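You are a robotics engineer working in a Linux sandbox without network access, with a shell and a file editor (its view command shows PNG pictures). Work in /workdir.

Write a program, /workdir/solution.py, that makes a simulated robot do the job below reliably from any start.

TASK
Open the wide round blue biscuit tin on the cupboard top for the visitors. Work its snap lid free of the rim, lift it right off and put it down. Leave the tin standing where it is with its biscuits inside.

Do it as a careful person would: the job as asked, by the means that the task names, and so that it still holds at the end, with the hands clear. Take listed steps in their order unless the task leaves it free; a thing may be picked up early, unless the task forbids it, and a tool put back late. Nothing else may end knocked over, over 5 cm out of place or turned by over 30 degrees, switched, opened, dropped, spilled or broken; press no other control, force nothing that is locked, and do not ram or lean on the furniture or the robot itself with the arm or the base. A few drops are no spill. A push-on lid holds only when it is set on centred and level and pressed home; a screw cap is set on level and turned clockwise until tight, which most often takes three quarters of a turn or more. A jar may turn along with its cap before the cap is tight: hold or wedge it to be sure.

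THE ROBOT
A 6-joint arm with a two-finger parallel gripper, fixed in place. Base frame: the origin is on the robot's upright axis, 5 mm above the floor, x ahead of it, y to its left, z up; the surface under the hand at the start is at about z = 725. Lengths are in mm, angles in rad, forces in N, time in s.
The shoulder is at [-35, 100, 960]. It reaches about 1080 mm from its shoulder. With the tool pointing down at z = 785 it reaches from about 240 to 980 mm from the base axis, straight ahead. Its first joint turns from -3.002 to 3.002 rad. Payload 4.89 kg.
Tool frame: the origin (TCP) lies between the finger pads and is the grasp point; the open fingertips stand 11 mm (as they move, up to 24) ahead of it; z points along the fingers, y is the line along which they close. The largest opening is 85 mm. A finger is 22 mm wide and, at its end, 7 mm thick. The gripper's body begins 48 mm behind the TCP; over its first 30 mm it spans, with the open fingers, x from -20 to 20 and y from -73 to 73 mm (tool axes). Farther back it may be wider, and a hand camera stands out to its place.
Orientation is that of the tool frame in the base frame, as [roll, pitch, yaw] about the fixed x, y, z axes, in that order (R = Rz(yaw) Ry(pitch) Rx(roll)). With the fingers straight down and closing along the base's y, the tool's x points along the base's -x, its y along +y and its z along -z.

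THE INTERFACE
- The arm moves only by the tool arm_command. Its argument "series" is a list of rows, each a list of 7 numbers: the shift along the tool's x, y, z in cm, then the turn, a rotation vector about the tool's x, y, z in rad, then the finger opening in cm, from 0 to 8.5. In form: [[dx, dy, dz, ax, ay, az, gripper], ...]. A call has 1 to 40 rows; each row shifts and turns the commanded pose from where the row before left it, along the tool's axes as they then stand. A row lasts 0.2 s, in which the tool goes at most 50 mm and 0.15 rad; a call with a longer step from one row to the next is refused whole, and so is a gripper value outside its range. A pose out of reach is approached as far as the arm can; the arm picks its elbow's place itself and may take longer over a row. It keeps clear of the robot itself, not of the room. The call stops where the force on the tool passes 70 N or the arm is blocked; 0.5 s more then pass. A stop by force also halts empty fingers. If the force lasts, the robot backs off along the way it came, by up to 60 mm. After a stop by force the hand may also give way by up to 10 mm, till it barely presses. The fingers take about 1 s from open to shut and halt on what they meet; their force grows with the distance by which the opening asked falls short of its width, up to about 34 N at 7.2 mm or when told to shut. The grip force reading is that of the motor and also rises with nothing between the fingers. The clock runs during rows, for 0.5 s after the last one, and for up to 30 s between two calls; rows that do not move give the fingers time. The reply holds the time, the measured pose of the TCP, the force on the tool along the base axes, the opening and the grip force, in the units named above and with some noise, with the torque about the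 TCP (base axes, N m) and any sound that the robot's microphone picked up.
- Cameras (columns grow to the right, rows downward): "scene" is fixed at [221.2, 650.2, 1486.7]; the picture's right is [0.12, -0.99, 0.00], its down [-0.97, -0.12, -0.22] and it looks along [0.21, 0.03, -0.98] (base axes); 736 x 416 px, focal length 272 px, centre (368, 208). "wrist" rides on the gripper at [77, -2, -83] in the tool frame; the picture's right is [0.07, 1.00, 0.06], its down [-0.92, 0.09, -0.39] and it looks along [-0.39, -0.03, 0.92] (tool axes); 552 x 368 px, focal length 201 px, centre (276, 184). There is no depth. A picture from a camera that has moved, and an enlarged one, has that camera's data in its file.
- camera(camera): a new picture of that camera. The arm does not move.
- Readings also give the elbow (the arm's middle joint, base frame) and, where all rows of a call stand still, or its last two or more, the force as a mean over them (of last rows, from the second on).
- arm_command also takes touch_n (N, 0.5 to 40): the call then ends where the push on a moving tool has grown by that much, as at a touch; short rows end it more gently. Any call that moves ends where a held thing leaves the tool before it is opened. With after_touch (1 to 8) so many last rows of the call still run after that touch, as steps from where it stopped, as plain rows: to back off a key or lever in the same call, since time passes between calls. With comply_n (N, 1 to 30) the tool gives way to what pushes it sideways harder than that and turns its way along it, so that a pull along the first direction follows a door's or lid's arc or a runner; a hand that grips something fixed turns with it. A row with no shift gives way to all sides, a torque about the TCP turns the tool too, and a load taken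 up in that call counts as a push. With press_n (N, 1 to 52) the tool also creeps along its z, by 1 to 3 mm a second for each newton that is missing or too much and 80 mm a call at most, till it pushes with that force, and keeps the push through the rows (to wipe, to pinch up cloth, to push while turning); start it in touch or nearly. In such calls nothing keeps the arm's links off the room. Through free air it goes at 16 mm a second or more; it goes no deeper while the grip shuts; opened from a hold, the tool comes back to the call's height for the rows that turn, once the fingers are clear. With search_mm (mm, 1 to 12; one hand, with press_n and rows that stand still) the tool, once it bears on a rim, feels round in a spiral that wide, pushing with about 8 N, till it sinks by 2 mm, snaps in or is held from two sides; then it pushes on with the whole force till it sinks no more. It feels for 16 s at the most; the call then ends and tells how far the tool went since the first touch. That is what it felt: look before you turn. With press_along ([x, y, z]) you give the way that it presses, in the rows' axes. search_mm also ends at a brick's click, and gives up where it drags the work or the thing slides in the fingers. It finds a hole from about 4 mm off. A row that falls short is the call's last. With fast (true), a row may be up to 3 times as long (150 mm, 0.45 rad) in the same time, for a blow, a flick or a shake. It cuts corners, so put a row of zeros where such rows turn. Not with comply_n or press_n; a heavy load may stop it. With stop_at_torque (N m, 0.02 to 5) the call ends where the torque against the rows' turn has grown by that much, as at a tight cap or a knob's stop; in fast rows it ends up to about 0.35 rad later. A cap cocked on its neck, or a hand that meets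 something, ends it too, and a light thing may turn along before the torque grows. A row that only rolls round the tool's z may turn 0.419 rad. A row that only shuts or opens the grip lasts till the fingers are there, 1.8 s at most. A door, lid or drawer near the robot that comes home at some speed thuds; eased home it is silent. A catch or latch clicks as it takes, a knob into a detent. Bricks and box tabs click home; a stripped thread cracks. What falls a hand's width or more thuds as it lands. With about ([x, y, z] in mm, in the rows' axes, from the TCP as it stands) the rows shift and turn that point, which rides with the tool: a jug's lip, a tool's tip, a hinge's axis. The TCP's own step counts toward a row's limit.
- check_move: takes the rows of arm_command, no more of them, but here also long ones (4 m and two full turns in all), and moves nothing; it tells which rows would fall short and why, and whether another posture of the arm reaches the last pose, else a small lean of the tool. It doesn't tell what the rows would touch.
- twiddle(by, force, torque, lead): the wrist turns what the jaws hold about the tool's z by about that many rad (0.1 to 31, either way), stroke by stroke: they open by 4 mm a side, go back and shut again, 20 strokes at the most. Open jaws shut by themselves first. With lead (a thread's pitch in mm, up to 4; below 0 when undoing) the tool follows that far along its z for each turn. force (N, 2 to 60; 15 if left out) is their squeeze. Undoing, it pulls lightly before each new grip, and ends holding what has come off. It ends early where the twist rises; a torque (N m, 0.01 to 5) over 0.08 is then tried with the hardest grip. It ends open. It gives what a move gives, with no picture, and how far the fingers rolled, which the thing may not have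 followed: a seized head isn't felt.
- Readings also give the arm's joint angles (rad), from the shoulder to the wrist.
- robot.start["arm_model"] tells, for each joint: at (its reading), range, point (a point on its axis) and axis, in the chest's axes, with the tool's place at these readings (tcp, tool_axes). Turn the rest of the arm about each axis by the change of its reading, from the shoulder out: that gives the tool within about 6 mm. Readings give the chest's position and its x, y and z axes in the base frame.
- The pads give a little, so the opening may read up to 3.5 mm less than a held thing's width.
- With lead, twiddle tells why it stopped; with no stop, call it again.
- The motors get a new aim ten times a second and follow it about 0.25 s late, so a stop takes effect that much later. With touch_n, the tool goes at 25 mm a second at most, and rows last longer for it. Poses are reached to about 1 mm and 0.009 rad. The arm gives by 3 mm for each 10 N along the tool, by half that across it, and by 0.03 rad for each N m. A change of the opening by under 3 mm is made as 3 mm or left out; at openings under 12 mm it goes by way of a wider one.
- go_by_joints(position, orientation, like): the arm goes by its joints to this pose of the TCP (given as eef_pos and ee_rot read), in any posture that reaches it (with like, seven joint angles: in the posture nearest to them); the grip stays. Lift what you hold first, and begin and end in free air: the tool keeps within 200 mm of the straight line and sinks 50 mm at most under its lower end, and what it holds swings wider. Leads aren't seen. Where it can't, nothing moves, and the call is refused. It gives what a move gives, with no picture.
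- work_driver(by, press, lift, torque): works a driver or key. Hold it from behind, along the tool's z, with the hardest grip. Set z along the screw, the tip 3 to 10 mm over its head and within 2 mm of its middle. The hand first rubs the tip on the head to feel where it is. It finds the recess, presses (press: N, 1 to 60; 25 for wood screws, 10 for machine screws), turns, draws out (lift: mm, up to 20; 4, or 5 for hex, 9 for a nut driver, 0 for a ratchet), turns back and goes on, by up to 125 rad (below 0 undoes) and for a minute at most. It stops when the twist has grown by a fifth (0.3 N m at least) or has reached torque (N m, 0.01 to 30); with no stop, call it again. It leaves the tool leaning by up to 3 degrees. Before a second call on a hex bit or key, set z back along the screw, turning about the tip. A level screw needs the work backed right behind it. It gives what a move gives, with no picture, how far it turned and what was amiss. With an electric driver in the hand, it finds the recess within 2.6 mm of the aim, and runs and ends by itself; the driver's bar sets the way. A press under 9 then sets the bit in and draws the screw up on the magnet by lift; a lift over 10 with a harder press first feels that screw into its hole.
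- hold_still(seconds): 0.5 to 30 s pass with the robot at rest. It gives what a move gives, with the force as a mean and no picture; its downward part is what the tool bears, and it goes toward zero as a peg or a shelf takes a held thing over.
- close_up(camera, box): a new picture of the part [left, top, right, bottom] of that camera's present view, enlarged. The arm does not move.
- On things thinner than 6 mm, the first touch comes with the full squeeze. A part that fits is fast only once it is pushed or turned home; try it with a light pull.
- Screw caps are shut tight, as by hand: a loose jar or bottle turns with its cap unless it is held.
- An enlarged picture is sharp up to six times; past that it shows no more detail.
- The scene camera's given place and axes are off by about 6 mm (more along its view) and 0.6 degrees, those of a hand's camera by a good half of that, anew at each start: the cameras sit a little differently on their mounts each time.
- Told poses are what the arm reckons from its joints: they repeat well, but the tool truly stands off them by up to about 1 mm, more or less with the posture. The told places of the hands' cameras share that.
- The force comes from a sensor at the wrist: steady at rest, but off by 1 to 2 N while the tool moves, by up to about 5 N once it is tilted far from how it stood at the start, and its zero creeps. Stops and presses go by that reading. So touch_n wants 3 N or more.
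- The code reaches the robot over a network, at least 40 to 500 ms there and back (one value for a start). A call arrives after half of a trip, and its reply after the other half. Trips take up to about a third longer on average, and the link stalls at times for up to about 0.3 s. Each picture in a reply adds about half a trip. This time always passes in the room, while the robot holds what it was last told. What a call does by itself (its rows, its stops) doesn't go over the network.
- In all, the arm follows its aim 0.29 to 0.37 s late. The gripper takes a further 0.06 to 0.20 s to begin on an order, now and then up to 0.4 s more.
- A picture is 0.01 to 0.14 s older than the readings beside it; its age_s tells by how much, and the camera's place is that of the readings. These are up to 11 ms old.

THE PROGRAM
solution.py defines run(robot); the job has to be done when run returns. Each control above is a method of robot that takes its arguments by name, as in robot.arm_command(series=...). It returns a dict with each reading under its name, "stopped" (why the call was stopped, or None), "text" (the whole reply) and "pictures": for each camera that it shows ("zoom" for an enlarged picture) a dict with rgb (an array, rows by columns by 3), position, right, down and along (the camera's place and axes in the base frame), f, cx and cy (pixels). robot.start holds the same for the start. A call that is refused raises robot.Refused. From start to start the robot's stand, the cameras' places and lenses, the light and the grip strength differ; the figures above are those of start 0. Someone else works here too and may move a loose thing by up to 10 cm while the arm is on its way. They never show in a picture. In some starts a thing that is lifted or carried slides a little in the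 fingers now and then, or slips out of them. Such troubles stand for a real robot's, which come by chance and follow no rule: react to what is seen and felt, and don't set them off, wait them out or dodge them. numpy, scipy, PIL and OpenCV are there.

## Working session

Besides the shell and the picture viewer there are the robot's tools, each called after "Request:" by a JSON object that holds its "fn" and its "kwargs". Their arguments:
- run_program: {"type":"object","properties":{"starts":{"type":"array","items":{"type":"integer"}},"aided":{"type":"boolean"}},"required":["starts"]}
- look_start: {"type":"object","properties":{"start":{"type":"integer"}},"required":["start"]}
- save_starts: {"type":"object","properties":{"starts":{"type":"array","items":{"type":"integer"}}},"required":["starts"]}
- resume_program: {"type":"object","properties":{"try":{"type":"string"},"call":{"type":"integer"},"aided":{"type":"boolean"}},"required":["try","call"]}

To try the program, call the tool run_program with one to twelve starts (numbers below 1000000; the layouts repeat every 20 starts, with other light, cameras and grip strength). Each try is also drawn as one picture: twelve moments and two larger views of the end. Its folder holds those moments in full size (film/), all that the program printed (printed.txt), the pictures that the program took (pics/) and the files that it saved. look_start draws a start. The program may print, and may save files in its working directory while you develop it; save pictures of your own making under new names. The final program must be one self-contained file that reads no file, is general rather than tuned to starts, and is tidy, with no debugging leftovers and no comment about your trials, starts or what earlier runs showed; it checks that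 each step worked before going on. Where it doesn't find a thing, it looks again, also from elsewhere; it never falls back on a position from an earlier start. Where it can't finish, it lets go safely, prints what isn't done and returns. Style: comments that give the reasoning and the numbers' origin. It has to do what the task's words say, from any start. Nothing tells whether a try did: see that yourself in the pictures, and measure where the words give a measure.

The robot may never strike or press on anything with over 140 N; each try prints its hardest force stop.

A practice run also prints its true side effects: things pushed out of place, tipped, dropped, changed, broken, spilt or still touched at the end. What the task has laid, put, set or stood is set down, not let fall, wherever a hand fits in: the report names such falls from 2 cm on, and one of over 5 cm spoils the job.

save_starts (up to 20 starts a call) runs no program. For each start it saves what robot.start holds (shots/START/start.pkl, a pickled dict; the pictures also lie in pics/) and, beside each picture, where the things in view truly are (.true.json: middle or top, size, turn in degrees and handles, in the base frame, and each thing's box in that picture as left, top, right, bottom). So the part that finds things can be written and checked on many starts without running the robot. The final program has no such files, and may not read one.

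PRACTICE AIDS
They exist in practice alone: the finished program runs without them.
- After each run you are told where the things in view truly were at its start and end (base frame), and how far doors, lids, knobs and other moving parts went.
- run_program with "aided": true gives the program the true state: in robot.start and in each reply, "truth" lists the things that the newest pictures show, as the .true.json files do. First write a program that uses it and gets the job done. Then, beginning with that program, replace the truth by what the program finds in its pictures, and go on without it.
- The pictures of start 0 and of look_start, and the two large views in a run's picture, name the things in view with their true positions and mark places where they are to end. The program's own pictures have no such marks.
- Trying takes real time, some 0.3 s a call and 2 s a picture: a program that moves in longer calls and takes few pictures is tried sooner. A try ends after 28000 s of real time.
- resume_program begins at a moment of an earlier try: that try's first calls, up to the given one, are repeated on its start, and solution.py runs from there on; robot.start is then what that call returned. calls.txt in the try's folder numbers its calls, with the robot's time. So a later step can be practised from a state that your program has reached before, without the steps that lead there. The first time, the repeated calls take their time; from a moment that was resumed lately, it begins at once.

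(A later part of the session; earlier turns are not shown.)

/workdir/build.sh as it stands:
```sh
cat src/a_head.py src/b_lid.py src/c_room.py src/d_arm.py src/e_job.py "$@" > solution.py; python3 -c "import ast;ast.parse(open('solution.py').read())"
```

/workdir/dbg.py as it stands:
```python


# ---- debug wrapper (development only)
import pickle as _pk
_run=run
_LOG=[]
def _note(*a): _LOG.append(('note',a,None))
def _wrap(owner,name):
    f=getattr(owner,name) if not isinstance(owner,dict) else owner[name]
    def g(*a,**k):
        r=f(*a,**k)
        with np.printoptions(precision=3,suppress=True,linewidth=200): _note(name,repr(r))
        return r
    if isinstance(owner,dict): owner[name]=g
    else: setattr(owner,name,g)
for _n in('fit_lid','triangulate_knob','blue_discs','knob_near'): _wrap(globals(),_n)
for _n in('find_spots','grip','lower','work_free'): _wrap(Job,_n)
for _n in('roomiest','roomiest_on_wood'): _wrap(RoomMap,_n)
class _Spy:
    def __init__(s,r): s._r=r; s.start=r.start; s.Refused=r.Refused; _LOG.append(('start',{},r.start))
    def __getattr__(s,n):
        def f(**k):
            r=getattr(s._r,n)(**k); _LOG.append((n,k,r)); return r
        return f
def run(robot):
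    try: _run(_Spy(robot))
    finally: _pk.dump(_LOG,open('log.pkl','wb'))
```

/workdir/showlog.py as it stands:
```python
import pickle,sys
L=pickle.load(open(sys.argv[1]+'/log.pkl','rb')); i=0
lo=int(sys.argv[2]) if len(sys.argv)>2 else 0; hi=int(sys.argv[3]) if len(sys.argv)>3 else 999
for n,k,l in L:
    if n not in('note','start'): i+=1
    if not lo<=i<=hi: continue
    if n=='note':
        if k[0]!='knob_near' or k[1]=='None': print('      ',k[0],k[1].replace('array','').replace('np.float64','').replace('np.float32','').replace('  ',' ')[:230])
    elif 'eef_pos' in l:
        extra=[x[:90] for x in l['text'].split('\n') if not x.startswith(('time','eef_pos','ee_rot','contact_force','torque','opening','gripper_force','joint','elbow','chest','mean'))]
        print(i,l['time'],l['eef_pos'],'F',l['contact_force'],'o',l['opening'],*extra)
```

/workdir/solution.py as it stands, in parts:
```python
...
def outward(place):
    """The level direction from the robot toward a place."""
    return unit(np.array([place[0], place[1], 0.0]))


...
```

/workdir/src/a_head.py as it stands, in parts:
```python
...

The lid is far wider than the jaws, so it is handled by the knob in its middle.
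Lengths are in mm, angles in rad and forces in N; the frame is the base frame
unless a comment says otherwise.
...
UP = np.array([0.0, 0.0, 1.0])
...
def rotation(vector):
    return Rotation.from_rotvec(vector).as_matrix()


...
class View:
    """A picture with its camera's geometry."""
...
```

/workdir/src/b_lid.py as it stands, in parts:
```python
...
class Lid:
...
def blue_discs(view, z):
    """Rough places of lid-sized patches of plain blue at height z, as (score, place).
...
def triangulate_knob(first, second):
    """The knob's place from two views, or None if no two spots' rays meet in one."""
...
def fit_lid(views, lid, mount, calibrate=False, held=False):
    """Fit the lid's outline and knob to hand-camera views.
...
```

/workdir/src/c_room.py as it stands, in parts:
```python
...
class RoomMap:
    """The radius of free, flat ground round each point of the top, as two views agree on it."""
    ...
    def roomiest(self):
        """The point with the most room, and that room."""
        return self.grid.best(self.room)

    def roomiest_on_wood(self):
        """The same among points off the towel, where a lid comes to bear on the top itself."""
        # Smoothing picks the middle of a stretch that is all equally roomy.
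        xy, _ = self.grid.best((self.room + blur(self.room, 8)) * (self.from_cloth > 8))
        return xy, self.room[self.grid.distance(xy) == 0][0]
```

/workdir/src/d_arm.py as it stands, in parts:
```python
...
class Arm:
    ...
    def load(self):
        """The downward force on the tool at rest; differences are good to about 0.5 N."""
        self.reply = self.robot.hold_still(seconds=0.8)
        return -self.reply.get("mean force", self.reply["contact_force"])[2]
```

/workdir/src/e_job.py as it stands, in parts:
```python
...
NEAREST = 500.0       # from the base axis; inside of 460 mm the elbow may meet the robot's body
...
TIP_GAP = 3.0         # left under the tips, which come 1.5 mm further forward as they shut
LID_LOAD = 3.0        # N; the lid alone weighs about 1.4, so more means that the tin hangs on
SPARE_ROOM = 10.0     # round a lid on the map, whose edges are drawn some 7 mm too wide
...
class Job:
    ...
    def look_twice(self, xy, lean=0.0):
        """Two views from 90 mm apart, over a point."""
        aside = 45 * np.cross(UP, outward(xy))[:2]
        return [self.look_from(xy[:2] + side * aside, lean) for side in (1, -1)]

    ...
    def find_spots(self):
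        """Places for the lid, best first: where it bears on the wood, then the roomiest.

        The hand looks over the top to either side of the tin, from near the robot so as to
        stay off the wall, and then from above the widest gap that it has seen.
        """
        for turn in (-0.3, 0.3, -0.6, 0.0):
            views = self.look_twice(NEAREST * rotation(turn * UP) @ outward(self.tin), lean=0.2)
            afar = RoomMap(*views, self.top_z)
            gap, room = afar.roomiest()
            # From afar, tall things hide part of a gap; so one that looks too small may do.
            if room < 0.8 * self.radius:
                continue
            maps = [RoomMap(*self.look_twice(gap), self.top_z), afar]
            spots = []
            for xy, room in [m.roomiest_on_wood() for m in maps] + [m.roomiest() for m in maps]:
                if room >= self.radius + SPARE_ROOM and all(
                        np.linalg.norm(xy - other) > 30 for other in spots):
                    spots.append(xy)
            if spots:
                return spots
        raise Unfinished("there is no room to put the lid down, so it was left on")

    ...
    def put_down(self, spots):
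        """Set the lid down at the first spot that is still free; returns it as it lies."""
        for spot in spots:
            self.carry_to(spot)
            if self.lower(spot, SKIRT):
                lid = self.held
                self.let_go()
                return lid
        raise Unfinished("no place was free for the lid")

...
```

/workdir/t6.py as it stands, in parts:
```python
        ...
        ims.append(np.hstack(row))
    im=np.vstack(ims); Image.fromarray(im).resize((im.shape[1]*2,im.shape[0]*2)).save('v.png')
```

```bash
cd /workdir && python3 - <<'E'
s=open('src/e_job.py').read()
s=s.replace("LID_LOAD = 3.0        # N; the lid alone weighs about 1.4, so more means that the tin hangs on",
            "LID_LOAD = 4.7        # N; midway between the lid's weight (under 3) and the shut tin's (over 6)")
s=s.replace("        for spot in spots:\n","        for spot in spots * 2:    # twice, as a slide in the fingers can feel like an obstacle\n")
open('src/e_job.py','w').write(s)
E
sh build.sh; python3 - <<'E'
import numpy as np,pickle,solution as S
from scipy.spatial.transform import Rotation
st=pickle.load(open('shots/0/start.pkl','rb')); A=Rotation.from_euler('xyz',st['ee_rot']).as_matrix()
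for fill in ((0,0,0),(255,255,255),(20,50,160),None):
    P=dict(st['pictures']['wrist']); P['rgb']=np.random.randint(0,255,(368,552,3)) if fill is None else np.full((368,552,3),fill)
    v=S.View(P,A); lid=S.Lid(np.array(st['eef_pos'])-[0,0,120.],S.UP)
    print(S.fit_lid([v,v],lid,np.zeros(6),calibrate=True)[2],S.fit_lid([v],lid,np.zeros(6),held=True)[2],len(S.blue_discs(v,810)),S.triangulate_knob(v,v),S.RoomMap(v,v,725).roomiest()[1],S.RoomMap(v,v,725).roomiest_on_wood()[1])
E
sh build.sh dbg.py
```

```text
0.0 0.0 0 None 0.0 0.0
0.0 0.0 0 None 0.0 0.0
0.0 0.0 3 None 0.0 0.0
0.041666666666666664 0.016666666666666666 0 None 198.0 172.06975/workdir/solution.py:32: RuntimeWarning: invalid value encountered in divide
  return v / np.linalg.norm(v, axis=-1, keepdims=True)
```

Request:
{"fn": "run_program", "kwargs": {"starts": [106,107,108,109,110,111,112,113,114,115,116,117], "aided": true}}

```text
start 106: the program ran to its end; ended at 128 s after 63 calls; force stops 0; side effects: none; picture: runs/014_start106/film.png
truly, at the start (base frame, mm): biscuit tin middle [489.0, 682.0, 774.0], turned -86.0 degrees; lid middle [526.0, 409.0, 941.0], turned -126.0 degrees; lid middle [555.0, 538.0, 941.0], turned -2.0 degrees; water bottle middle [526.0, 409.0, 838.0], turned -126.0 degrees; paper cup middle [404.0, 483.0, 788.0], turned 59.0 degrees; water bottle middle [555.0, 538.0, 838.0], turned -2.0 degrees; lid middle [489.0, 682.0, 819.0], turned -86.0 degrees; paper cup middle [275.0, 597.0, 788.0], turned -123.0 degrees; tea towel middle [359.0, 293.0, 734.0], its own corners [[184.0, 394.0, 729.0], [186.0, 389.0, 731.0], [193.0, 391.0, 736.0], [197.0, 391.0, 737.0]], 27% lying open; paper cup middle [285.0, 767.0, 788.0], turned -70.0 degrees
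truly, at the end (base frame, mm): biscuit tin middle [490.0, 682.0, 774.0], turned -86.0 degrees; lid middle [526.0, 409.0, 941.0], turned -126.0 degrees; water bottle middle [526.0, 409.0, 838.0], turned -126.0 degrees; lid middle [555.0, 538.0, 941.0], turned -2.0 degrees; lid middle [534.0, 244.0, 752.0], turned -85.0 degrees; water bottle middle [555.0, 538.0, 838.0], turned -2.0 degrees; tea towel middle [358.0, 294.0, 734.0], its own corners [[184.0, 394.0, 730.0], [186.0, 389.0, 732.0], [192.0, 391.0, 735.0], [197.0, 391.0, 738.0]], 26% lying open; paper cup middle [404.0, 483.0, 788.0], turned 59.0 degrees
The tin stands open in its place, and its lid lies on the cupboard top.

start 107: the program ran to its end; ended at 122 s after 63 calls; force stops 0; side effects: none; picture: runs/014_start107/film.png
truly, at the start (base frame, mm): biscuit tin middle [572.0, 724.0, 776.0], turned -89.0 degrees
truly, at the end (base frame, mm): biscuit tin middle [572.0, 724.0, 776.0], turned -89.0 degrees; lid middle [594.0, 449.0, 944.0], turned -128.0 degrees; water bottle middle [594.0, 449.0, 840.0], turned -128.0 degrees; lid middle [644.0, 575.0, 944.0], turned -79.0 degrees; lid middle [598.0, 288.0, 754.0], turned -89.0 degrees; water bottle middle [644.0, 575.0, 840.0], turned -79.0 degrees; tea towel middle [421.0, 342.0, 736.0], its own corners [[252.0, 451.0, 733.0], [254.0, 447.0, 735.0], [260.0, 448.0, 738.0], [265.0, 448.0, 740.0]], 26% lying open; paper cup middle [488.0, 544.0, 790.0], turned -35.0 degrees
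The tin stands open in its place, and its lid lies on the cupboard top.

start 108: the program ran to its end; ended at 136 s after 63 calls; force stops 0; side effects: none; picture: runs/014_start108/film.png
truly, at the start (base frame, mm): biscuit tin middle [501.0, 707.0, 780.0], turned -85.0 degrees; paper cup middle [237.0, 742.0, 794.0], turned -65.0 degrees
truly, at the end (base frame, mm): biscuit tin middle [501.0, 707.0, 780.0], turned -85.0 degrees; lid middle [539.0, 434.0, 948.0], turned -125.0 degrees; water bottle middle [539.0, 434.0, 844.0], turned -125.0 degrees; lid middle [583.0, 564.0, 948.0], turned -37.0 degrees; lid middle [547.0, 273.0, 758.0], turned -85.0 degrees; water bottle middle [583.0, 564.0, 844.0], turned -37.0 degrees; tea towel middle [372.0, 319.0, 740.0], its own corners [[198.0, 417.0, 734.0], [199.0, 412.0, 737.0], [206.0, 414.0, 742.0], [210.0, 414.0, 744.0]], 25% lying open; paper cup middle [420.0, 522.0, 794.0], turned -2.0 degrees
The tin stands open in its place, and its lid lies on the cupboard top.

start 109: the program ran to its end; ended at 127 s after 64 calls; force stops 0; side effects: none; picture: runs/014_start109/film.png
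truly, at the start (base frame, mm): biscuit tin middle [620.0, 645.0, 776.0], turned -95.0 degrees; lid middle [610.0, 370.0, 943.0], turned -135.0 degrees; water bottle middle [610.0, 370.0, 840.0], turned -135.0 degrees; lid middle [599.0, 458.0, 943.0], turned -60.0 degrees; tea towel middle [426.0, 283.0, 736.0], its own corners [[271.0, 412.0, 731.0], [272.0, 407.0, 733.0], [279.0, 408.0, 737.0], [283.0, 407.0, 739.0]], 27% lying open; water bottle middle [599.0, 458.0, 840.0], turned -60.0 degrees
truly, at the end (base frame, mm): biscuit tin middle [621.0, 645.0, 776.0], turned -95.0 degrees; lid middle [610.0, 370.0, 943.0], turned -135.0 degrees; lid middle [599.0, 458.0, 943.0], turned -60.0 degrees; water bottle middle [610.0, 370.0, 840.0], turned -135.0 degrees; lid middle [591.0, 209.0, 753.0], turned -95.0 degrees; water bottle middle [599.0, 458.0, 840.0], turned -60.0 degrees; tea towel middle [425.0, 286.0, 736.0], its own corners [[271.0, 412.0, 729.0], [272.0, 407.0, 732.0], [278.0, 408.0, 737.0], [283.0, 407.0, 739.0]], 25% lying open; paper cup middle [504.0, 519.0, 789.0], turned -19.0 degrees
The tin stands open in its place, and its lid lies on the cupboard top.

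start 110: the program ran to its end; ended at 153 s after 65 calls; force stops 0; side effects: none; picture: runs/014_start110/film.png
truly, at the start (base frame, mm): biscuit tin middle [582.0, 632.0, 768.0], turned -90.0 degrees; lid middle [596.0, 357.0, 936.0], turned -130.0 degrees; tea towel middle [421.0, 254.0, 728.0], its own corners [[255.0, 368.0, 723.0], [256.0, 363.0, 726.0], [263.0, 365.0, 730.0], [268.0, 364.0, 732.0]], 27% lying open; water bottle middle [596.0, 357.0, 832.0], turned -130.0 degrees; paper cup middle [466.0, 457.0, 782.0], turned 22.0 degrees; lid middle [661.0, 489.0, 936.0], turned -21.0 degrees; paper cup middle [345.0, 577.0, 782.0], turned -156.0 degrees; water bottle middle [661.0, 489.0, 832.0], turned -21.0 degrees; lid middle [582.0, 632.0, 814.0], turned -90.0 degrees
truly, at the end (base frame, mm): biscuit tin middle [582.0, 632.0, 768.0], turned -90.0 degrees; lid middle [596.0, 357.0, 936.0], turned -130.0 degrees; water bottle middle [596.0, 357.0, 832.0], turned -130.0 degrees; lid middle [661.0, 489.0, 936.0], turned -21.0 degrees; lid middle [594.0, 196.0, 746.0], turned -90.0 degrees; tea towel middle [421.0, 255.0, 728.0], its own corners [[255.0, 368.0, 723.0], [256.0, 363.0, 726.0], [263.0, 365.0, 730.0], [267.0, 365.0, 732.0]], 26% lying open; water bottle middle [661.0, 489.0, 832.0], turned -21.0 degrees; paper cup middle [466.0, 457.0, 782.0], turned 22.0 degrees
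The tin stands open in its place, and its lid lies on the cupboard top.

start 111: the program ran to its end; ended at 130 s after 63 calls; force stops 0; side effects: none; picture: runs/014_start111/film.png
truly, at the start (base frame, mm): biscuit tin middle [504.0, 678.0, 767.0], turned -85.0 degrees; lid middle [543.0, 406.0, 935.0], turned -125.0 degrees; lid middle [596.0, 482.0, 935.0], turned -7.0 degrees; water bottle middle [543.0, 406.0, 831.0], turned -125.0 degrees; tea towel middle [377.0, 288.0, 727.0], its own corners [[201.0, 387.0, 722.0], [203.0, 383.0, 725.0], [210.0, 385.0, 729.0], [215.0, 385.0, 731.0]], 27% lying open; water bottle middle [596.0, 482.0, 831.0], turned -7.0 degrees; paper cup middle [446.0, 516.0, 781.0], turned 18.0 degrees; paper cup middle [284.0, 572.0, 781.0], turned -95.0 degrees
truly, at the end (base frame, mm): biscuit tin middle [504.0, 678.0, 767.0], turned -85.0 degrees; lid middle [543.0, 406.0, 935.0], turned -125.0 degrees; lid middle [596.0, 482.0, 935.0], turned -7.0 degrees; water bottle middle [543.0, 406.0, 831.0], turned -125.0 degrees; lid middle [553.0, 246.0, 745.0], turned -85.0 degrees; water bottle middle [596.0, 482.0, 831.0], turned -7.0 degrees; tea towel middle [377.0, 289.0, 727.0], its own corners [[201.0, 387.0, 722.0], [203.0, 383.0, 725.0], [210.0, 385.0, 729.0], [214.0, 385.0, 731.0]], 26% lying open; paper cup middle [446.0, 516.0, 781.0], turned 18.0 degrees
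The tin stands open in its place, and its lid lies on the cupboard top.

start 112: the program ran to its end; ended at 139 s after 65 calls; force stops 0; side effects: none; picture: runs/014_start112/film.png
truly, at the start (base frame, mm): biscuit tin middle [543.0, 661.0, 763.0], turned -89.0 degrees; lid middle [560.0, 386.0, 930.0], turned -129.0 degrees; tea towel middle [386.0, 281.0, 723.0], its own corners [[219.0, 394.0, 718.0], [220.0, 389.0, 720.0], [227.0, 390.0, 724.0], [232.0, 390.0, 726.0]], 27% lying open; water bottle middle [560.0, 386.0, 827.0], turned -129.0 degrees; lid middle [572.0, 504.0, 930.0], turned -36.0 degrees; paper cup middle [374.0, 479.0, 776.0], turned 42.0 degrees; water bottle middle [572.0, 504.0, 827.0], turned -36.0 degrees; paper cup middle [379.0, 609.0, 776.0], turned 178.0 degrees
truly, at the end (base frame, mm): biscuit tin middle [542.0, 661.0, 763.0], turned -89.0 degrees; lid middle [560.0, 386.0, 930.0], turned -129.0 degrees; lid middle [572.0, 504.0, 930.0], turned -36.0 degrees; water bottle middle [560.0, 386.0, 827.0], turned -129.0 degrees; lid middle [563.0, 228.0, 741.0], turned -89.0 degrees; water bottle middle [572.0, 504.0, 827.0], turned -36.0 degrees; tea towel middle [386.0, 283.0, 723.0], its own corners [[218.0, 394.0, 719.0], [220.0, 389.0, 721.0], [226.0, 390.0, 724.0], [231.0, 391.0, 726.0]], 26% lying open; paper cup middle [374.0, 479.0, 776.0], turned 42.0 degrees
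The tin stands open in its place, and its lid lies on the cupboard top.

start 113: the program ran to its end; ended at 137 s after 69 calls; force stops 0; side effects: none; picture: runs/014_start113/film.png
truly, at the start (base frame, mm): biscuit tin middle [538.0, 704.0, 781.0], turned -88.0 degrees; lid middle [565.0, 430.0, 949.0], turned -127.0 degrees; tea towel middle [395.0, 319.0, 742.0], its own corners [[223.0, 426.0, 736.0], [225.0, 421.0, 739.0], [231.0, 423.0, 743.0], [236.0, 423.0, 745.0]], 27% lying open; water bottle middle [565.0, 430.0, 845.0], turned -127.0 degrees; paper cup middle [400.0, 505.0, 795.0], turned -8.0 degrees; lid middle [618.0, 549.0, 949.0], turned -7.0 degrees; water bottle middle [618.0, 549.0, 845.0], turned -7.0 degrees
truly, at the end (base frame, mm): biscuit tin middle [538.0, 704.0, 781.0], turned -88.0 degrees; lid middle [565.0, 430.0, 949.0], turned -127.0 degrees; water bottle middle [565.0, 430.0, 845.0], turned -127.0 degrees; lid middle [618.0, 549.0, 949.0], turned -7.0 degrees; lid middle [450.0, 297.0, 761.0], turned -89.0 degrees; tea towel middle [398.0, 319.0, 742.0], its own corners [[226.0, 425.0, 740.0], [229.0, 421.0, 742.0], [235.0, 422.0, 743.0], [240.0, 422.0, 745.0]], 26% lying open; paper cup middle [400.0, 505.0, 795.0], turned -8.0 degrees; water bottle middle [618.0, 549.0, 845.0], turned -7.0 degrees
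The tin stands open in its place, and its lid lies on the cupboard top.

start 114: the program ran to its end; ended at 130 s after 64 calls; force stops 0; side effects: none; picture: runs/014_start114/film.png
truly, at the start (base frame, mm): biscuit tin middle [569.0, 624.0, 778.0], turned -90.0 degrees; paper cup middle [332.0, 564.0, 791.0], turned -118.0 degrees; paper cup middle [369.0, 707.0, 791.0], turned -94.0 degrees
truly, at the end (base frame, mm): biscuit tin middle [569.0, 624.0, 778.0], turned -90.0 degrees; lid middle [585.0, 349.0, 945.0], turned -130.0 degrees; lid middle [660.0, 423.0, 945.0], turned -72.0 degrees; water bottle middle [585.0, 349.0, 842.0], turned -130.0 degrees; lid middle [581.0, 189.0, 756.0], turned -90.0 degrees; water bottle middle [660.0, 423.0, 842.0], turned -72.0 degrees; paper cup middle [479.0, 428.0, 791.0], turned -28.0 degrees; tea towel middle [410.0, 246.0, 738.0], its own corners [[243.0, 358.0, 733.0], [245.0, 354.0, 736.0], [251.0, 355.0, 739.0], [256.0, 355.0, 741.0]], 26% lying open
The tin stands open in its place, and its lid lies on the cupboard top.

start 115: the program ran to its end; ended at 134 s after 64 calls; force stops 0; side effects: none; picture: runs/014_start115/film.png
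truly, at the start (base frame, mm): biscuit tin middle [587.0, 640.0, 776.0], turned -90.0 degrees; lid middle [600.0, 365.0, 944.0], turned -130.0 degrees; water bottle middle [600.0, 365.0, 840.0], turned -130.0 degrees; lid middle [673.0, 444.0, 944.0], turned -61.0 degrees; tea towel middle [425.0, 262.0, 736.0], its own corners [[259.0, 377.0, 731.0], [260.0, 372.0, 734.0], [267.0, 374.0, 738.0], [272.0, 374.0, 740.0]], 27% lying open; water bottle middle [673.0, 444.0, 840.0], turned -61.0 degrees; paper cup middle [435.0, 456.0, 790.0], turned 39.0 degrees
truly, at the end (base frame, mm): biscuit tin middle [587.0, 640.0, 776.0], turned -90.0 degrees; lid middle [600.0, 365.0, 944.0], turned -130.0 degrees; lid middle [673.0, 444.0, 944.0], turned -61.0 degrees; water bottle middle [600.0, 365.0, 840.0], turned -130.0 degrees; lid middle [595.0, 202.0, 754.0], turned -92.0 degrees; water bottle middle [673.0, 444.0, 840.0], turned -61.0 degrees; tea towel middle [424.0, 265.0, 736.0], its own corners [[258.0, 378.0, 733.0], [259.0, 374.0, 735.0], [266.0, 375.0, 738.0], [271.0, 375.0, 740.0]], 26% lying open; paper cup middle [435.0, 456.0, 790.0], turned 39.0 degrees
The tin stands open in its place, and its lid lies on the cupboard top.

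start 116: the program ran to its end; ended at 120 s after 64 calls; force stops 0; side effects: none; picture: runs/014_start116/film.png
truly, at the start (base frame, mm): biscuit tin middle [521.0, 657.0, 773.0], turned -86.0 degrees; lid middle [557.0, 384.0, 940.0], turned -126.0 degrees; water bottle middle [557.0, 384.0, 837.0], turned -126.0 degrees; lid middle [628.0, 454.0, 940.0], turned -101.0 degrees; tea towel middle [390.0, 268.0, 733.0], its own corners [[215.0, 369.0, 728.0], [217.0, 364.0, 730.0], [224.0, 366.0, 734.0], [229.0, 366.0, 736.0]], 27% lying open; water bottle middle [628.0, 454.0, 837.0], turned -101.0 degrees; paper cup middle [354.0, 472.0, 786.0], turned -18.0 degrees
truly, at the end (base frame, mm): biscuit tin middle [521.0, 657.0, 773.0], turned -86.0 degrees; lid middle [557.0, 384.0, 940.0], turned -126.0 degrees; lid middle [628.0, 454.0, 940.0], turned -101.0 degrees; water bottle middle [557.0, 384.0, 837.0], turned -126.0 degrees; lid middle [565.0, 223.0, 751.0], turned -86.0 degrees; water bottle middle [628.0, 454.0, 837.0], turned -101.0 degrees; tea towel middle [390.0, 269.0, 733.0], its own corners [[215.0, 369.0, 728.0], [217.0, 364.0, 731.0], [223.0, 366.0, 734.0], [228.0, 366.0, 736.0]], 25% lying open; paper cup middle [354.0, 472.0, 786.0], turned -18.0 degrees
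The tin stands open in its place, and its lid lies on the cupboard top.

start 117: the program ran to its end; ended at 117 s after 64 calls; force stops 0; side effects: none; picture: runs/014_start117/film.png
truly, at the start (base frame, mm): biscuit tin middle [548.0, 650.0, 777.0], turned -91.0 degrees; lid middle [560.0, 375.0, 945.0], turned -131.0 degrees; water bottle middle [560.0, 375.0, 841.0], turned -131.0 degrees; lid middle [552.0, 487.0, 945.0], turned -38.0 degrees; tea towel middle [384.0, 273.0, 737.0], its own corners [[219.0, 389.0, 732.0], [221.0, 384.0, 735.0], [227.0, 385.0, 739.0], [232.0, 385.0, 741.0]], 27% lying open; water bottle middle [552.0, 487.0, 841.0], turned -38.0 degrees; paper cup middle [443.0, 501.0, 791.0], turned -28.0 degrees
truly, at the end (base frame, mm): biscuit tin middle [548.0, 650.0, 777.0], turned -91.0 degrees; lid middle [560.0, 375.0, 945.0], turned -131.0 degrees; lid middle [552.0, 487.0, 945.0], turned -38.0 degrees; water bottle middle [560.0, 375.0, 841.0], turned -131.0 degrees; lid middle [555.0, 212.0, 755.0], turned -90.0 degrees; water bottle middle [552.0, 487.0, 841.0], turned -38.0 degrees; tea towel middle [384.0, 274.0, 737.0], its own corners [[219.0, 389.0, 732.0], [221.0, 384.0, 735.0], [227.0, 385.0, 739.0], [232.0, 385.0, 741.0]], 26% lying open; paper cup middle [443.0, 501.0, 791.0], turned -28.0 degrees
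The tin stands open in its place, and its lid lies on the cupboard top.
```

```bash
cd /workdir && python3 summ.py runs/014_* | grep -E "==|rooms|TIN|clear" | sed 's/The tin stands.*//; s/tin \[.*lid end//' | paste - - - | cut -c9-260;  python3 summ.py runs/014_* | grep things | cut -c1-48 | sort | uniq -c; python3 showlog.py runs/014_start113 20 40 | cut -c1-140
```

```text
014_start106 t 127.6 calls 64 	  rooms :[460, 257], 131 _on_:[534, 244], 114 _on_:[534, 249], 118 :[416, 268], 146 :[460, 257], 131	   [534.0, 244.0, 752.0] tilt 2 max tilt 6 clear 32 water bottle
014_start107 t 121.5 calls 64 	  rooms :[388, 332 ], 167 _on_:[386 , 459], 95 _on_:[596, 288 ], 116 :[402 , 331], 164 :[388, 332 ], 167	   [598.0, 288.0, 754.0] tilt 2 max tilt 2 clear 28 water bottle
014_start108 t 135.1 calls 64 	  rooms :[470, 283], 132 _on_:[547, 271], 116 _on_:[548, 273], 118 :[445, 289], 140 :[470, 283], 132	   [547.0, 273.0, 758.0] tilt 2 max tilt 2 clear 28 water bottle
014_start109 t 126.4 calls 65 	  rooms :[448, 304 ], 161 _on_:[591, 210], 115 _on_:[592, 210 ], 117 :[431, 294], 178 :[448, 304 ], 161	   [591.0, 209.0, 753.0] tilt 2 max tilt 2 clear 29 water bottle
014_start110 t 151.6 calls 66 	  rooms :[473, 234], 150 _on_:[597, 173], 96 _on_:[593, 196], 118 :[427, 243], 162 :[473, 234], 150	   [594.0, 196.0, 746.0] tilt 2 max tilt 4 clear 28 water bottle
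014_start111 t 129.3 calls 64 	  rooms :[402, 269 ], 154 _on_:[557, 229], 99 _on_:[554, 245 ], 116 :[369, 279], 165 :[402, 269 ], 154	   [553.0, 246.0, 745.0] tilt 2 max tilt 2 clear 27 water bottle
014_start112 t 138.2 calls 66 	  rooms :[413 , 274], 166 _on_:[563, 212], 103 _on_:[561 , 228], 118 :[431, 274], 167 :[413 , 274], 166	   [563.0, 228.0, 741.0] tilt 2 max tilt 3 clear 25 water bottle
014_start113 t 136.4 calls 70 	  rooms :[446, 298 ], 151 _on_:[571, 259], 99 _on_:[572, 258 ], 106 :[451, 297], 151 :[446, 298 ], 151	   [450.0, 297.0, 761.0] tilt 1 max tilt 5 clear 43 water bottle
014_start114 t 129.8 calls 65 	  rooms :[463, 217], 146 _on_:[584, 163], 93 _on_:[581, 189], 116 :[392, 227], 158 :[463, 217], 146	   [581.0, 189.0, 756.0] tilt 2 max tilt 2 clear 27 water bottle
014_start115 t 133.8 calls 65 	  rooms :[465, 240], 154 _on_:[598, 183], 96 _on_:[595, 202], 116 :[484, 241], 156 :[465, 240], 154	   [595.0, 202.0, 754.0] tilt 2 max tilt 2 clear 30 water bottle
014_start116 t 119.5 calls 65 	  rooms :[427 , 264], 156 _on_:[570, 202], 96 _on_:[565 , 222], 117 :[462, 250], 152 :[427 , 264], 156	   [565.0, 223.0, 751.0] tilt 2 max tilt 2 clear 28 water bottle
014_start117 t 116.5 calls 65 	  rooms :[406 , 317], 147 _on_:[554, 211], 116 _on_:[556 , 213], 116 :[388, 285], 177 :[406 , 317], 147	   [555.0, 212.0, 755.0] tilt 2 max tilt 2 clear 30 water bottle
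      3   things {'paper cup': 3, 'water bottle': 2} lat
      1   things {'tea towel': 2, 'water bottle': 2, 'pa
      8   things {'water bottle': 2, 'paper cup': 3} lat
20 34.8 [538.0, 703.7, 867.8] F [0.2, 0.2, 0.6] o 39.9
21 39.5 [537.8, 703.8, 851.4] F [0.1, 0.2, 1.7] o 39.9 stopped in row 20: the force on the tool changed by as much as was asked; the command
22 41.6 [538.0, 704.1, 881.7] F [-0.2, -0.3, -0.1] o 39.9
23 44.4 [537.4, 703.7, 1093.9] F [0.0, 0.0, 0.3] o 39.9
24 48.7 [379.9, 327.3, 1096.2] F [-0.1, 0.7, 0.8] o 85.0
26 50.9 [433.7, 252.9, 1094.7] F [-0.4, 0.7, -0.1] o 85.0
       roomiest (([446.487, 298.93 ]), (151.92104))
28 53.4 [421.1, 337.0, 1094.2] F [0.3, -0.1, -0.2] o 85.0
30 55.7 [471.2, 260.9, 1095.1] F [-0.3, 0.6, 0.1] o 85.0
       roomiest_on_wood (([571.806, 259.156]), (99.15644))
       roomiest_on_wood (([572.487, 258.93 ]), (106.52699))
       roomiest (([451.806, 297.156]), (151.16878))
       roomiest (([446.487, 298.93 ]), (151.92104))
       find_spots [([451.806, 297.156])]
32 60.7 [537.7, 703.5, 1093.7] F [0.4, -0.3, 0.9] o 85.0
33 63.1 [538.4, 704.3, 936.4] F [0.0, 0.4, 0.6] o 85.0
34 65.1 [538.0, 703.6, 891.9] F [-0.1, -0.1, 0.6] o 39.9
36 67.7 [538.1, 703.4, 867.1] F [0.2, 0.1, 0.9] o 39.9
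37 70.3 [536.9, 703.9, 854.9] F [-0.8, 0.4, 0.4] o 39.9
38 71.8 [536.9, 703.9, 854.9] F [-0.6, 0.3, 0.6] o 39.9
39 73.5 [536.9, 703.9, 854.9] F [-0.8, 0.3, 0.6] o 27.3
40 75.1 [537.3, 703.5, 855.1] F [1.5, -1.3, 1.0] o 20.3
       grip True
```

```bash
cd /workdir && sed -i 's/resize((im.shape\[1\]\*2,im.shape\[0\]\*2))/resize((im.shape[1]*3\/\/2,im.shape[0]*3\/\/2))/' t6.py && python3 t6.py runs/014_start113:8
```

```text
(no output)
```

View /workdir/v.png

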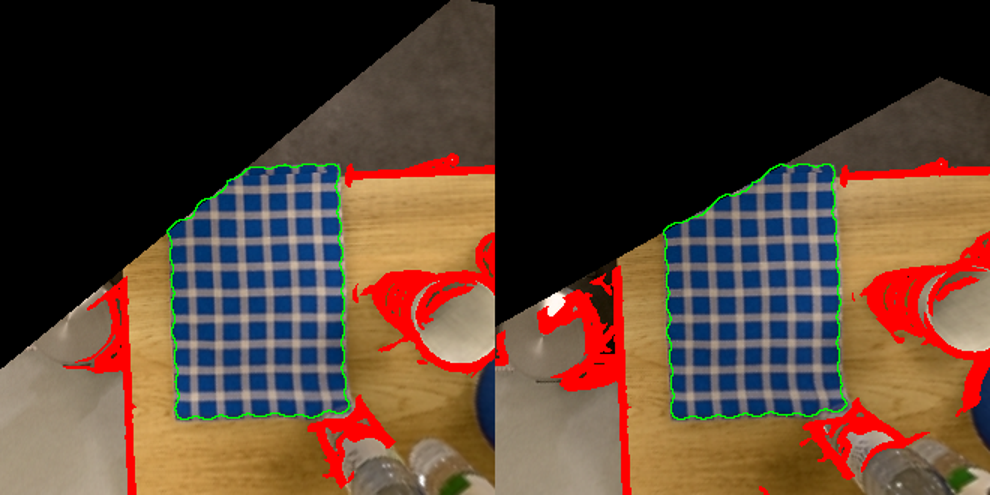

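```bash
cd /workdir && python3 - <<'E'
s=open('src/e_job.py').read()
old=s[s.index("        The hand looks over the top to either side"):s.index("            spots = []\n")]
new='''        The hand looks over the top to either side of the tin, from near the robot so as to
        stay off the wall, and then from above the widest gaps that it has seen.
        """
        for turn in (-0.3, -0.6, 0.0, 0.3):
            views = self.look_twice(NEAREST * rotation(turn * UP) @ outward(self.tin), lean=0.3)
            afar = RoomMap(*views, self.top_z)
            # From afar, part of a gap is hidden; so one that looks too small may do.
            maps = [RoomMap(*self.look_twice(gap), self.top_z)
                    for gap, room in (afar.roomiest_on_wood(), afar.roomiest())
                    if room > 0.8 * self.radius] + [afar]
'''
s=s.replace(old,new)
open('src/e_job.py','w').write(s)
s=open('src/a_head.py').read()
s=s.replace("return v / np.linalg.norm(v, axis=-1, keepdims=True)","return v / np.maximum(np.linalg.norm(v, axis=-1, keepdims=True), 1e-9)")
s=s.replace('''The lid is far wider than the jaws, so it is handled by the knob in its middle.
Lengths''','''The lid is far wider than the jaws, so it is handled by the knob in its middle:
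  1. find the tin, measure its lid from close by and feel for the lid's height;
  2. map the crowded top for a free place as large as the lid;
  3. grip the knob and pull the lid out of its snap, weighing that the tin stays down;
  4. carry it over the other things, lower it by feel and let go;
  5. look that the tin stands open and that the lid lies where it was put.
Lengths''')
open('src/a_head.py','w').write(s)
E
sh build.sh; python3 -m pyflakes solution.py 2>&1 | head; awk 'length>100' solution.py; sh build.sh dbg.py
```

```text
python3.13: No module named pyflakes
```

Request:
{"fn": "run_program", "kwargs": {"starts": [113,218,219,220,221,222,223,224,225,227,229,231], "aided": true}}

```text
start 113: the program ran to its end; ended at 136 s after 69 calls; force stops 0; side effects: none; picture: runs/015_start113/film.png
truly, at the start (base frame, mm): biscuit tin middle [538.0, 704.0, 781.0], turned -88.0 degrees; lid middle [565.0, 430.0, 949.0], turned -127.0 degrees; tea towel middle [395.0, 319.0, 742.0], its own corners [[223.0, 426.0, 736.0], [225.0, 421.0, 739.0], [231.0, 423.0, 743.0], [236.0, 423.0, 745.0]], 27% lying open; water bottle middle [565.0, 430.0, 845.0], turned -127.0 degrees; paper cup middle [400.0, 505.0, 795.0], turned -8.0 degrees; lid middle [618.0, 549.0, 949.0], turned -7.0 degrees; water bottle middle [618.0, 549.0, 845.0], turned -7.0 degrees
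truly, at the end (base frame, mm): biscuit tin middle [538.0, 704.0, 781.0], turned -88.0 degrees; lid middle [565.0, 430.0, 949.0], turned -127.0 degrees; water bottle middle [565.0, 430.0, 845.0], turned -127.0 degrees; lid middle [618.0, 549.0, 949.0], turned -7.0 degrees; lid middle [566.0, 268.0, 760.0], turned -87.0 degrees; water bottle middle [618.0, 549.0, 845.0], turned -7.0 degrees; tea towel middle [394.0, 320.0, 742.0], its own corners [[223.0, 426.0, 737.0], [225.0, 422.0, 740.0], [231.0, 423.0, 743.0], [236.0, 423.0, 745.0]], 26% lying open; paper cup middle [400.0, 505.0, 795.0], turned -8.0 degrees
The tin stands open in its place, and its lid lies on the cupboard top.

start 218: the program ran to its end; ended at 146 s after 68 calls; force stops 0; side effects: none; picture: runs/015_start218/film.png
truly, at the start (base frame, mm): biscuit tin middle [539.0, 693.0, 771.0], turned -89.0 degrees; lid middle [559.0, 418.0, 938.0], turned -129.0 degrees; water bottle middle [559.0, 418.0, 835.0], turned -129.0 degrees; tea towel middle [386.0, 311.0, 731.0], its own corners [[217.0, 422.0, 726.0], [219.0, 418.0, 728.0], [225.0, 419.0, 732.0], [230.0, 419.0, 734.0]], 27% lying open
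truly, at the end (base frame, mm): biscuit tin middle [539.0, 692.0, 771.0], turned -89.0 degrees; lid middle [559.0, 418.0, 938.0], turned -129.0 degrees; lid middle [577.0, 530.0, 938.0], turned -51.0 degrees; water bottle middle [559.0, 418.0, 835.0], turned -129.0 degrees; lid middle [557.0, 256.0, 749.0], turned -89.0 degrees; water bottle middle [577.0, 530.0, 835.0], turned -51.0 degrees; tea towel middle [386.0, 312.0, 731.0], its own corners [[217.0, 422.0, 726.0], [218.0, 418.0, 729.0], [225.0, 419.0, 732.0], [230.0, 419.0, 734.0]], 26% lying open; paper cup middle [404.0, 503.0, 784.0], turned 69.0 degrees
The tin stands open in its place, and its lid lies on the cupboard top.

start 219: the program ran to its end; ended at 136 s after 68 calls; force stops 0; side effects: none; picture: runs/015_start219/film.png
truly, at the start (base frame, mm): biscuit tin middle [551.0, 617.0, 763.0], turned -90.0 degrees; paper cup middle [300.0, 682.0, 777.0], turned -39.0 degrees
truly, at the end (base frame, mm): biscuit tin middle [551.0, 617.0, 763.0], turned -90.0 degrees; lid middle [565.0, 342.0, 931.0], turned -130.0 degrees; water bottle middle [565.0, 342.0, 827.0], turned -130.0 degrees; lid middle [640.0, 449.0, 931.0], turned -67.0 degrees; lid middle [560.0, 181.0, 741.0], turned -90.0 degrees; water bottle middle [640.0, 449.0, 827.0], turned -67.0 degrees; tea towel middle [390.0, 241.0, 723.0], its own corners [[224.0, 354.0, 718.0], [225.0, 349.0, 720.0], [231.0, 350.0, 725.0], [236.0, 350.0, 727.0]], 26% lying open; paper cup middle [358.0, 443.0, 777.0], turned 60.0 degrees
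The tin stands open in its place, and its lid lies on the cupboard top.

start 220: the program ran to its end; ended at 127 s after 67 calls; force stops 0; side effects: none; picture: runs/015_start220/film.png
truly, at the start (base frame, mm): biscuit tin middle [580.0, 634.0, 767.0], turned -92.0 degrees; lid middle [584.0, 358.0, 935.0], turned -132.0 degrees; lid middle [586.0, 476.0, 935.0], turned -60.0 degrees; water bottle middle [584.0, 358.0, 831.0], turned -132.0 degrees; water bottle middle [586.0, 476.0, 831.0], turned -60.0 degrees; paper cup middle [464.0, 438.0, 781.0], turned 13.0 degrees; tea towel middle [405.0, 262.0, 728.0], its own corners [[243.0, 383.0, 722.0], [245.0, 378.0, 725.0], [251.0, 379.0, 729.0], [256.0, 379.0, 731.0]], 27% lying open; paper cup middle [342.0, 570.0, 781.0], turned -165.0 degrees; lid middle [580.0, 634.0, 813.0], turned -92.0 degrees
truly, at the end (base frame, mm): biscuit tin middle [581.0, 634.0, 767.0], turned -92.0 degrees; lid middle [584.0, 358.0, 935.0], turned -132.0 degrees; lid middle [586.0, 476.0, 935.0], turned -60.0 degrees; water bottle middle [584.0, 358.0, 831.0], turned -132.0 degrees; lid middle [573.0, 201.0, 745.0], turned -92.0 degrees; water bottle middle [586.0, 476.0, 831.0], turned -60.0 degrees; tea towel middle [405.0, 263.0, 727.0], its own corners [[243.0, 383.0, 722.0], [245.0, 378.0, 725.0], [251.0, 379.0, 729.0], [256.0, 379.0, 731.0]], 26% lying open; paper cup middle [464.0, 438.0, 781.0], turned 13.0 degrees
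The tin stands open in its place, and its lid lies on the cupboard top.

start 221: the program ran to its end; ended at 132 s after 67 calls; force stops 0; side effects: none; picture: runs/015_start221/film.png
truly, at the start (base frame, mm): biscuit tin middle [517.0, 646.0, 765.0], turned -89.0 degrees; lid middle [537.0, 371.0, 933.0], turned -129.0 degrees; water bottle middle [537.0, 371.0, 829.0], turned -129.0 degrees; tea towel middle [364.0, 265.0, 725.0], its own corners [[195.0, 376.0, 720.0], [197.0, 372.0, 723.0], [203.0, 373.0, 727.0], [208.0, 373.0, 729.0]], 27% lying open; lid middle [616.0, 488.0, 933.0], turned -26.0 degrees
truly, at the end (base frame, mm): biscuit tin middle [517.0, 646.0, 765.0], turned -89.0 degrees; lid middle [537.0, 371.0, 933.0], turned -129.0 degrees; water bottle middle [537.0, 371.0, 829.0], turned -129.0 degrees; lid middle [616.0, 488.0, 933.0], turned -26.0 degrees; lid middle [534.0, 211.0, 743.0], turned -89.0 degrees; water bottle middle [616.0, 488.0, 829.0], turned -26.0 degrees; tea towel middle [363.0, 267.0, 725.0], its own corners [[195.0, 377.0, 721.0], [196.0, 372.0, 724.0], [203.0, 373.0, 727.0], [208.0, 373.0, 729.0]], 26% lying open; paper cup middle [365.0, 473.0, 779.0], turned 61.0 degrees
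The tin stands open in its place, and its lid lies on the cupboard top.

start 222: the program ran to its end; ended at 126 s after 67 calls; force stops 0; side effects: none; picture: runs/015_start222/film.png
truly, at the start (base frame, mm): biscuit tin middle [521.0, 636.0, 771.0], turned -88.0 degrees; lid middle [547.0, 362.0, 939.0], turned -128.0 degrees; water bottle middle [547.0, 362.0, 835.0], turned -128.0 degrees; lid middle [595.0, 495.0, 939.0], turned -70.0 degrees; tea towel middle [376.0, 252.0, 732.0], its own corners [[205.0, 360.0, 726.0], [207.0, 355.0, 729.0], [213.0, 356.0, 733.0], [218.0, 357.0, 735.0]], 27% lying open
truly, at the end (base frame, mm): biscuit tin middle [521.0, 636.0, 771.0], turned -88.0 degrees; lid middle [547.0, 362.0, 939.0], turned -128.0 degrees; water bottle middle [547.0, 362.0, 835.0], turned -128.0 degrees; lid middle [595.0, 495.0, 939.0], turned -70.0 degrees; lid middle [548.0, 202.0, 750.0], turned -88.0 degrees; tea towel middle [376.0, 254.0, 732.0], its own corners [[204.0, 360.0, 728.0], [206.0, 356.0, 730.0], [213.0, 357.0, 733.0], [218.0, 357.0, 735.0]], 26% lying open; water bottle middle [595.0, 495.0, 835.0], turned -70.0 degrees; paper cup middle [431.0, 484.0, 785.0], turned 28.0 degrees
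The tin stands open in its place, and its lid lies on the cupboard top.

start 223: the program ran to its end; ended at 124 s after 67 calls; force stops 0; side effects: none; picture: runs/015_start223/film.png
truly, at the start (base frame, mm): biscuit tin middle [603.0, 606.0, 781.0], turned -95.0 degrees; lid middle [594.0, 331.0, 948.0], turned -135.0 degrees; lid middle [673.0, 410.0, 948.0], turned -119.0 degrees; water bottle middle [594.0, 331.0, 845.0], turned -135.0 degrees; water bottle middle [673.0, 410.0, 845.0], turned -119.0 degrees; tea towel middle [411.0, 243.0, 741.0], its own corners [[255.0, 371.0, 736.0], [256.0, 366.0, 738.0], [262.0, 367.0, 743.0], [267.0, 367.0, 744.0]], 27% lying open
truly, at the end (base frame, mm): biscuit tin middle [603.0, 606.0, 781.0], turned -95.0 degrees; lid middle [594.0, 331.0, 948.0], turned -135.0 degrees; lid middle [673.0, 410.0, 948.0], turned -119.0 degrees; water bottle middle [594.0, 331.0, 845.0], turned -135.0 degrees; lid middle [576.0, 170.0, 759.0], turned -95.0 degrees; water bottle middle [673.0, 410.0, 845.0], turned -119.0 degrees; tea towel middle [410.0, 244.0, 741.0], its own corners [[255.0, 371.0, 735.0], [256.0, 366.0, 737.0], [262.0, 367.0, 743.0], [267.0, 367.0, 745.0]], 26% lying open; paper cup middle [494.0, 428.0, 795.0], turned 16.0 degrees
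The tin stands open in its place, and its lid lies on the cupboard top.

start 224: the program ran to its end; ended at 126 s after 68 calls; force stops 0; side effects: none; picture: runs/015_start224/film.png
truly, at the start (base frame, mm): biscuit tin middle [489.0, 672.0, 766.0], turned -84.0 degrees; paper cup middle [331.0, 599.0, 780.0], turned -136.0 degrees; paper cup middle [284.0, 709.0, 780.0], turned 9.0 degrees; paper cup middle [354.0, 472.0, 780.0], turned 78.0 degrees; lid middle [569.0, 534.0, 934.0], turned -45.0 degrees; lid middle [489.0, 672.0, 812.0], turned -84.0 degrees; lid middle [534.0, 401.0, 934.0], turned -124.0 degrees; teaspoon middle [309.0, 809.0, 731.0], turned -24.0 degrees; water bottle middle [569.0, 534.0, 830.0], turned -45.0 degrees; water bottle middle [534.0, 401.0, 830.0], turned -124.0 degrees
truly, at the end (base frame, mm): biscuit tin middle [489.0, 672.0, 766.0], turned -84.0 degrees; lid middle [534.0, 401.0, 934.0], turned -124.0 degrees; water bottle middle [534.0, 401.0, 830.0], turned -124.0 degrees; lid middle [569.0, 534.0, 934.0], turned -45.0 degrees; lid middle [546.0, 241.0, 745.0], turned -83.0 degrees; water bottle middle [569.0, 534.0, 830.0], turned -45.0 degrees; tea towel middle [371.0, 280.0, 727.0], its own corners [[193.0, 374.0, 722.0], [195.0, 370.0, 725.0], [202.0, 372.0, 728.0], [206.0, 372.0, 730.0]], 26% lying open; paper cup middle [354.0, 472.0, 780.0], turned 78.0 degrees
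The tin stands open in its place, and its lid lies on the cupboard top.

start 225: the program ran to its end; ended at 128 s after 67 calls; force stops 0; side effects: none; picture: runs/015_start225/film.png
truly, at the start (base frame, mm): biscuit tin middle [506.0, 731.0, 780.0], turned -84.0 degrees; lid middle [551.0, 459.0, 947.0], turned -124.0 degrees; lid middle [561.0, 575.0, 947.0], turned -51.0 degrees; water bottle middle [551.0, 459.0, 844.0], turned -124.0 degrees; water bottle middle [561.0, 575.0, 844.0], turned -51.0 degrees; paper cup middle [419.0, 570.0, 793.0], turned 67.0 degrees; tea towel middle [388.0, 337.0, 740.0], its own corners [[210.0, 432.0, 735.0], [212.0, 428.0, 737.0], [218.0, 430.0, 741.0], [223.0, 430.0, 743.0]], 27% lying open; paper cup middle [313.0, 637.0, 793.0], turned -175.0 degrees; lid middle [506.0, 731.0, 825.0], turned -84.0 degrees
truly, at the end (base frame, mm): biscuit tin middle [506.0, 730.0, 780.0], turned -84.0 degrees; lid middle [551.0, 459.0, 947.0], turned -124.0 degrees; lid middle [561.0, 575.0, 947.0], turned -51.0 degrees; water bottle middle [551.0, 459.0, 844.0], turned -124.0 degrees; lid middle [564.0, 299.0, 758.0], turned -84.0 degrees; water bottle middle [561.0, 575.0, 844.0], turned -51.0 degrees; tea towel middle [388.0, 339.0, 740.0], its own corners [[209.0, 433.0, 736.0], [212.0, 428.0, 738.0], [218.0, 430.0, 741.0], [223.0, 430.0, 743.0]], 26% lying open; paper cup middle [419.0, 570.0, 793.0], turned 67.0 degrees
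The tin stands open in its place, and its lid lies on the cupboard top.

start 227: the program ran to its end; ended at 131 s after 69 calls; force stops 0; side effects: none; picture: runs/015_start227/film.png
truly, at the start (base frame, mm): biscuit tin middle [572.0, 724.0, 776.0], turned -89.0 degrees; tea towel middle [422.0, 342.0, 736.0], its own corners [[252.0, 451.0, 731.0], [254.0, 447.0, 734.0], [260.0, 448.0, 738.0], [265.0, 448.0, 740.0]], 27% lying open; lid middle [594.0, 450.0, 944.0], turned -128.0 degrees; water bottle middle [594.0, 450.0, 840.0], turned -128.0 degrees; paper cup middle [487.0, 544.0, 790.0], turned -35.0 degrees; paper cup middle [365.0, 611.0, 790.0], turned -166.0 degrees; lid middle [644.0, 575.0, 944.0], turned -79.0 degrees
truly, at the end (base frame, mm): biscuit tin middle [572.0, 724.0, 776.0], turned -89.0 degrees; lid middle [594.0, 450.0, 944.0], turned -128.0 degrees; water bottle middle [594.0, 450.0, 840.0], turned -128.0 degrees; lid middle [644.0, 575.0, 944.0], turned -79.0 degrees; lid middle [593.0, 289.0, 754.0], turned -88.0 degrees; water bottle middle [644.0, 575.0, 840.0], turned -79.0 degrees; tea towel middle [421.0, 343.0, 736.0], its own corners [[252.0, 451.0, 731.0], [254.0, 447.0, 734.0], [260.0, 448.0, 738.0], [265.0, 448.0, 740.0]], 26% lying open; paper cup middle [487.0, 544.0, 790.0], turned -35.0 degrees
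The tin stands open in its place, and its lid lies on the cupboard top.

start 229: the program ran to its end; ended at 137 s after 69 calls; force stops 0; side effects: none; picture: runs/015_start229/film.png
truly, at the start (base frame, mm): biscuit tin middle [620.0, 645.0, 776.0], turned -95.0 degrees
truly, at the end (base frame, mm): biscuit tin middle [621.0, 645.0, 776.0], turned -95.0 degrees; lid middle [610.0, 370.0, 943.0], turned -135.0 degrees; lid middle [599.0, 458.0, 943.0], turned -60.0 degrees; water bottle middle [610.0, 370.0, 840.0], turned -135.0 degrees; lid middle [591.0, 210.0, 754.0], turned -95.0 degrees; water bottle middle [599.0, 458.0, 840.0], turned -60.0 degrees; tea towel middle [426.0, 284.0, 736.0], its own corners [[271.0, 412.0, 729.0], [272.0, 407.0, 732.0], [278.0, 408.0, 737.0], [283.0, 407.0, 739.0]], 25% lying open; paper cup middle [504.0, 519.0, 789.0], turned -19.0 degrees
The tin stands open in its place, and its lid lies on the cupboard top.

start 231: the program ran to its end; ended at 137 s after 67 calls; force stops 0; side effects: none; picture: runs/015_start231/film.png
truly, at the start (base frame, mm): biscuit tin middle [504.0, 678.0, 767.0], turned -85.0 degrees; lid middle [543.0, 406.0, 935.0], turned -125.0 degrees; lid middle [596.0, 482.0, 935.0], turned -7.0 degrees; water bottle middle [543.0, 406.0, 831.0], turned -125.0 degrees; paper cup middle [446.0, 516.0, 781.0], turned 18.0 degrees; paper cup middle [284.0, 572.0, 781.0], turned -95.0 degrees; tea towel middle [377.0, 288.0, 727.0], its own corners [[201.0, 387.0, 722.0], [203.0, 383.0, 725.0], [210.0, 385.0, 729.0], [215.0, 385.0, 731.0]], 27% lying open; water bottle middle [596.0, 482.0, 831.0], turned -7.0 degrees; lid middle [504.0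, 678.0, 813.0], turned -85.0 degrees; paper cup middle [323.0, 716.0, 781.0], turned -60.0 degrees
truly, at the end (base frame, mm): biscuit tin middle [505.0, 678.0, 767.0], turned -85.0 degrees; lid middle [543.0, 406.0, 935.0], turned -125.0 degrees; lid middle [596.0, 482.0, 935.0], turned -7.0 degrees; water bottle middle [543.0, 406.0, 831.0], turned -125.0 degrees; lid middle [553.0, 246.0, 745.0], turned -87.0 degrees; water bottle middle [596.0, 482.0, 831.0], turned -7.0 degrees; tea towel middle [376.0, 290.0, 727.0], its own corners [[201.0, 388.0, 724.0], [203.0, 384.0, 726.0], [209.0, 385.0, 729.0], [214.0, 386.0, 731.0]], 26% lying open; paper cup middle [446.0, 516.0, 781.0], turned 18.0 degrees
The tin stands open in its place, and its lid lies on the cupboard top.
```

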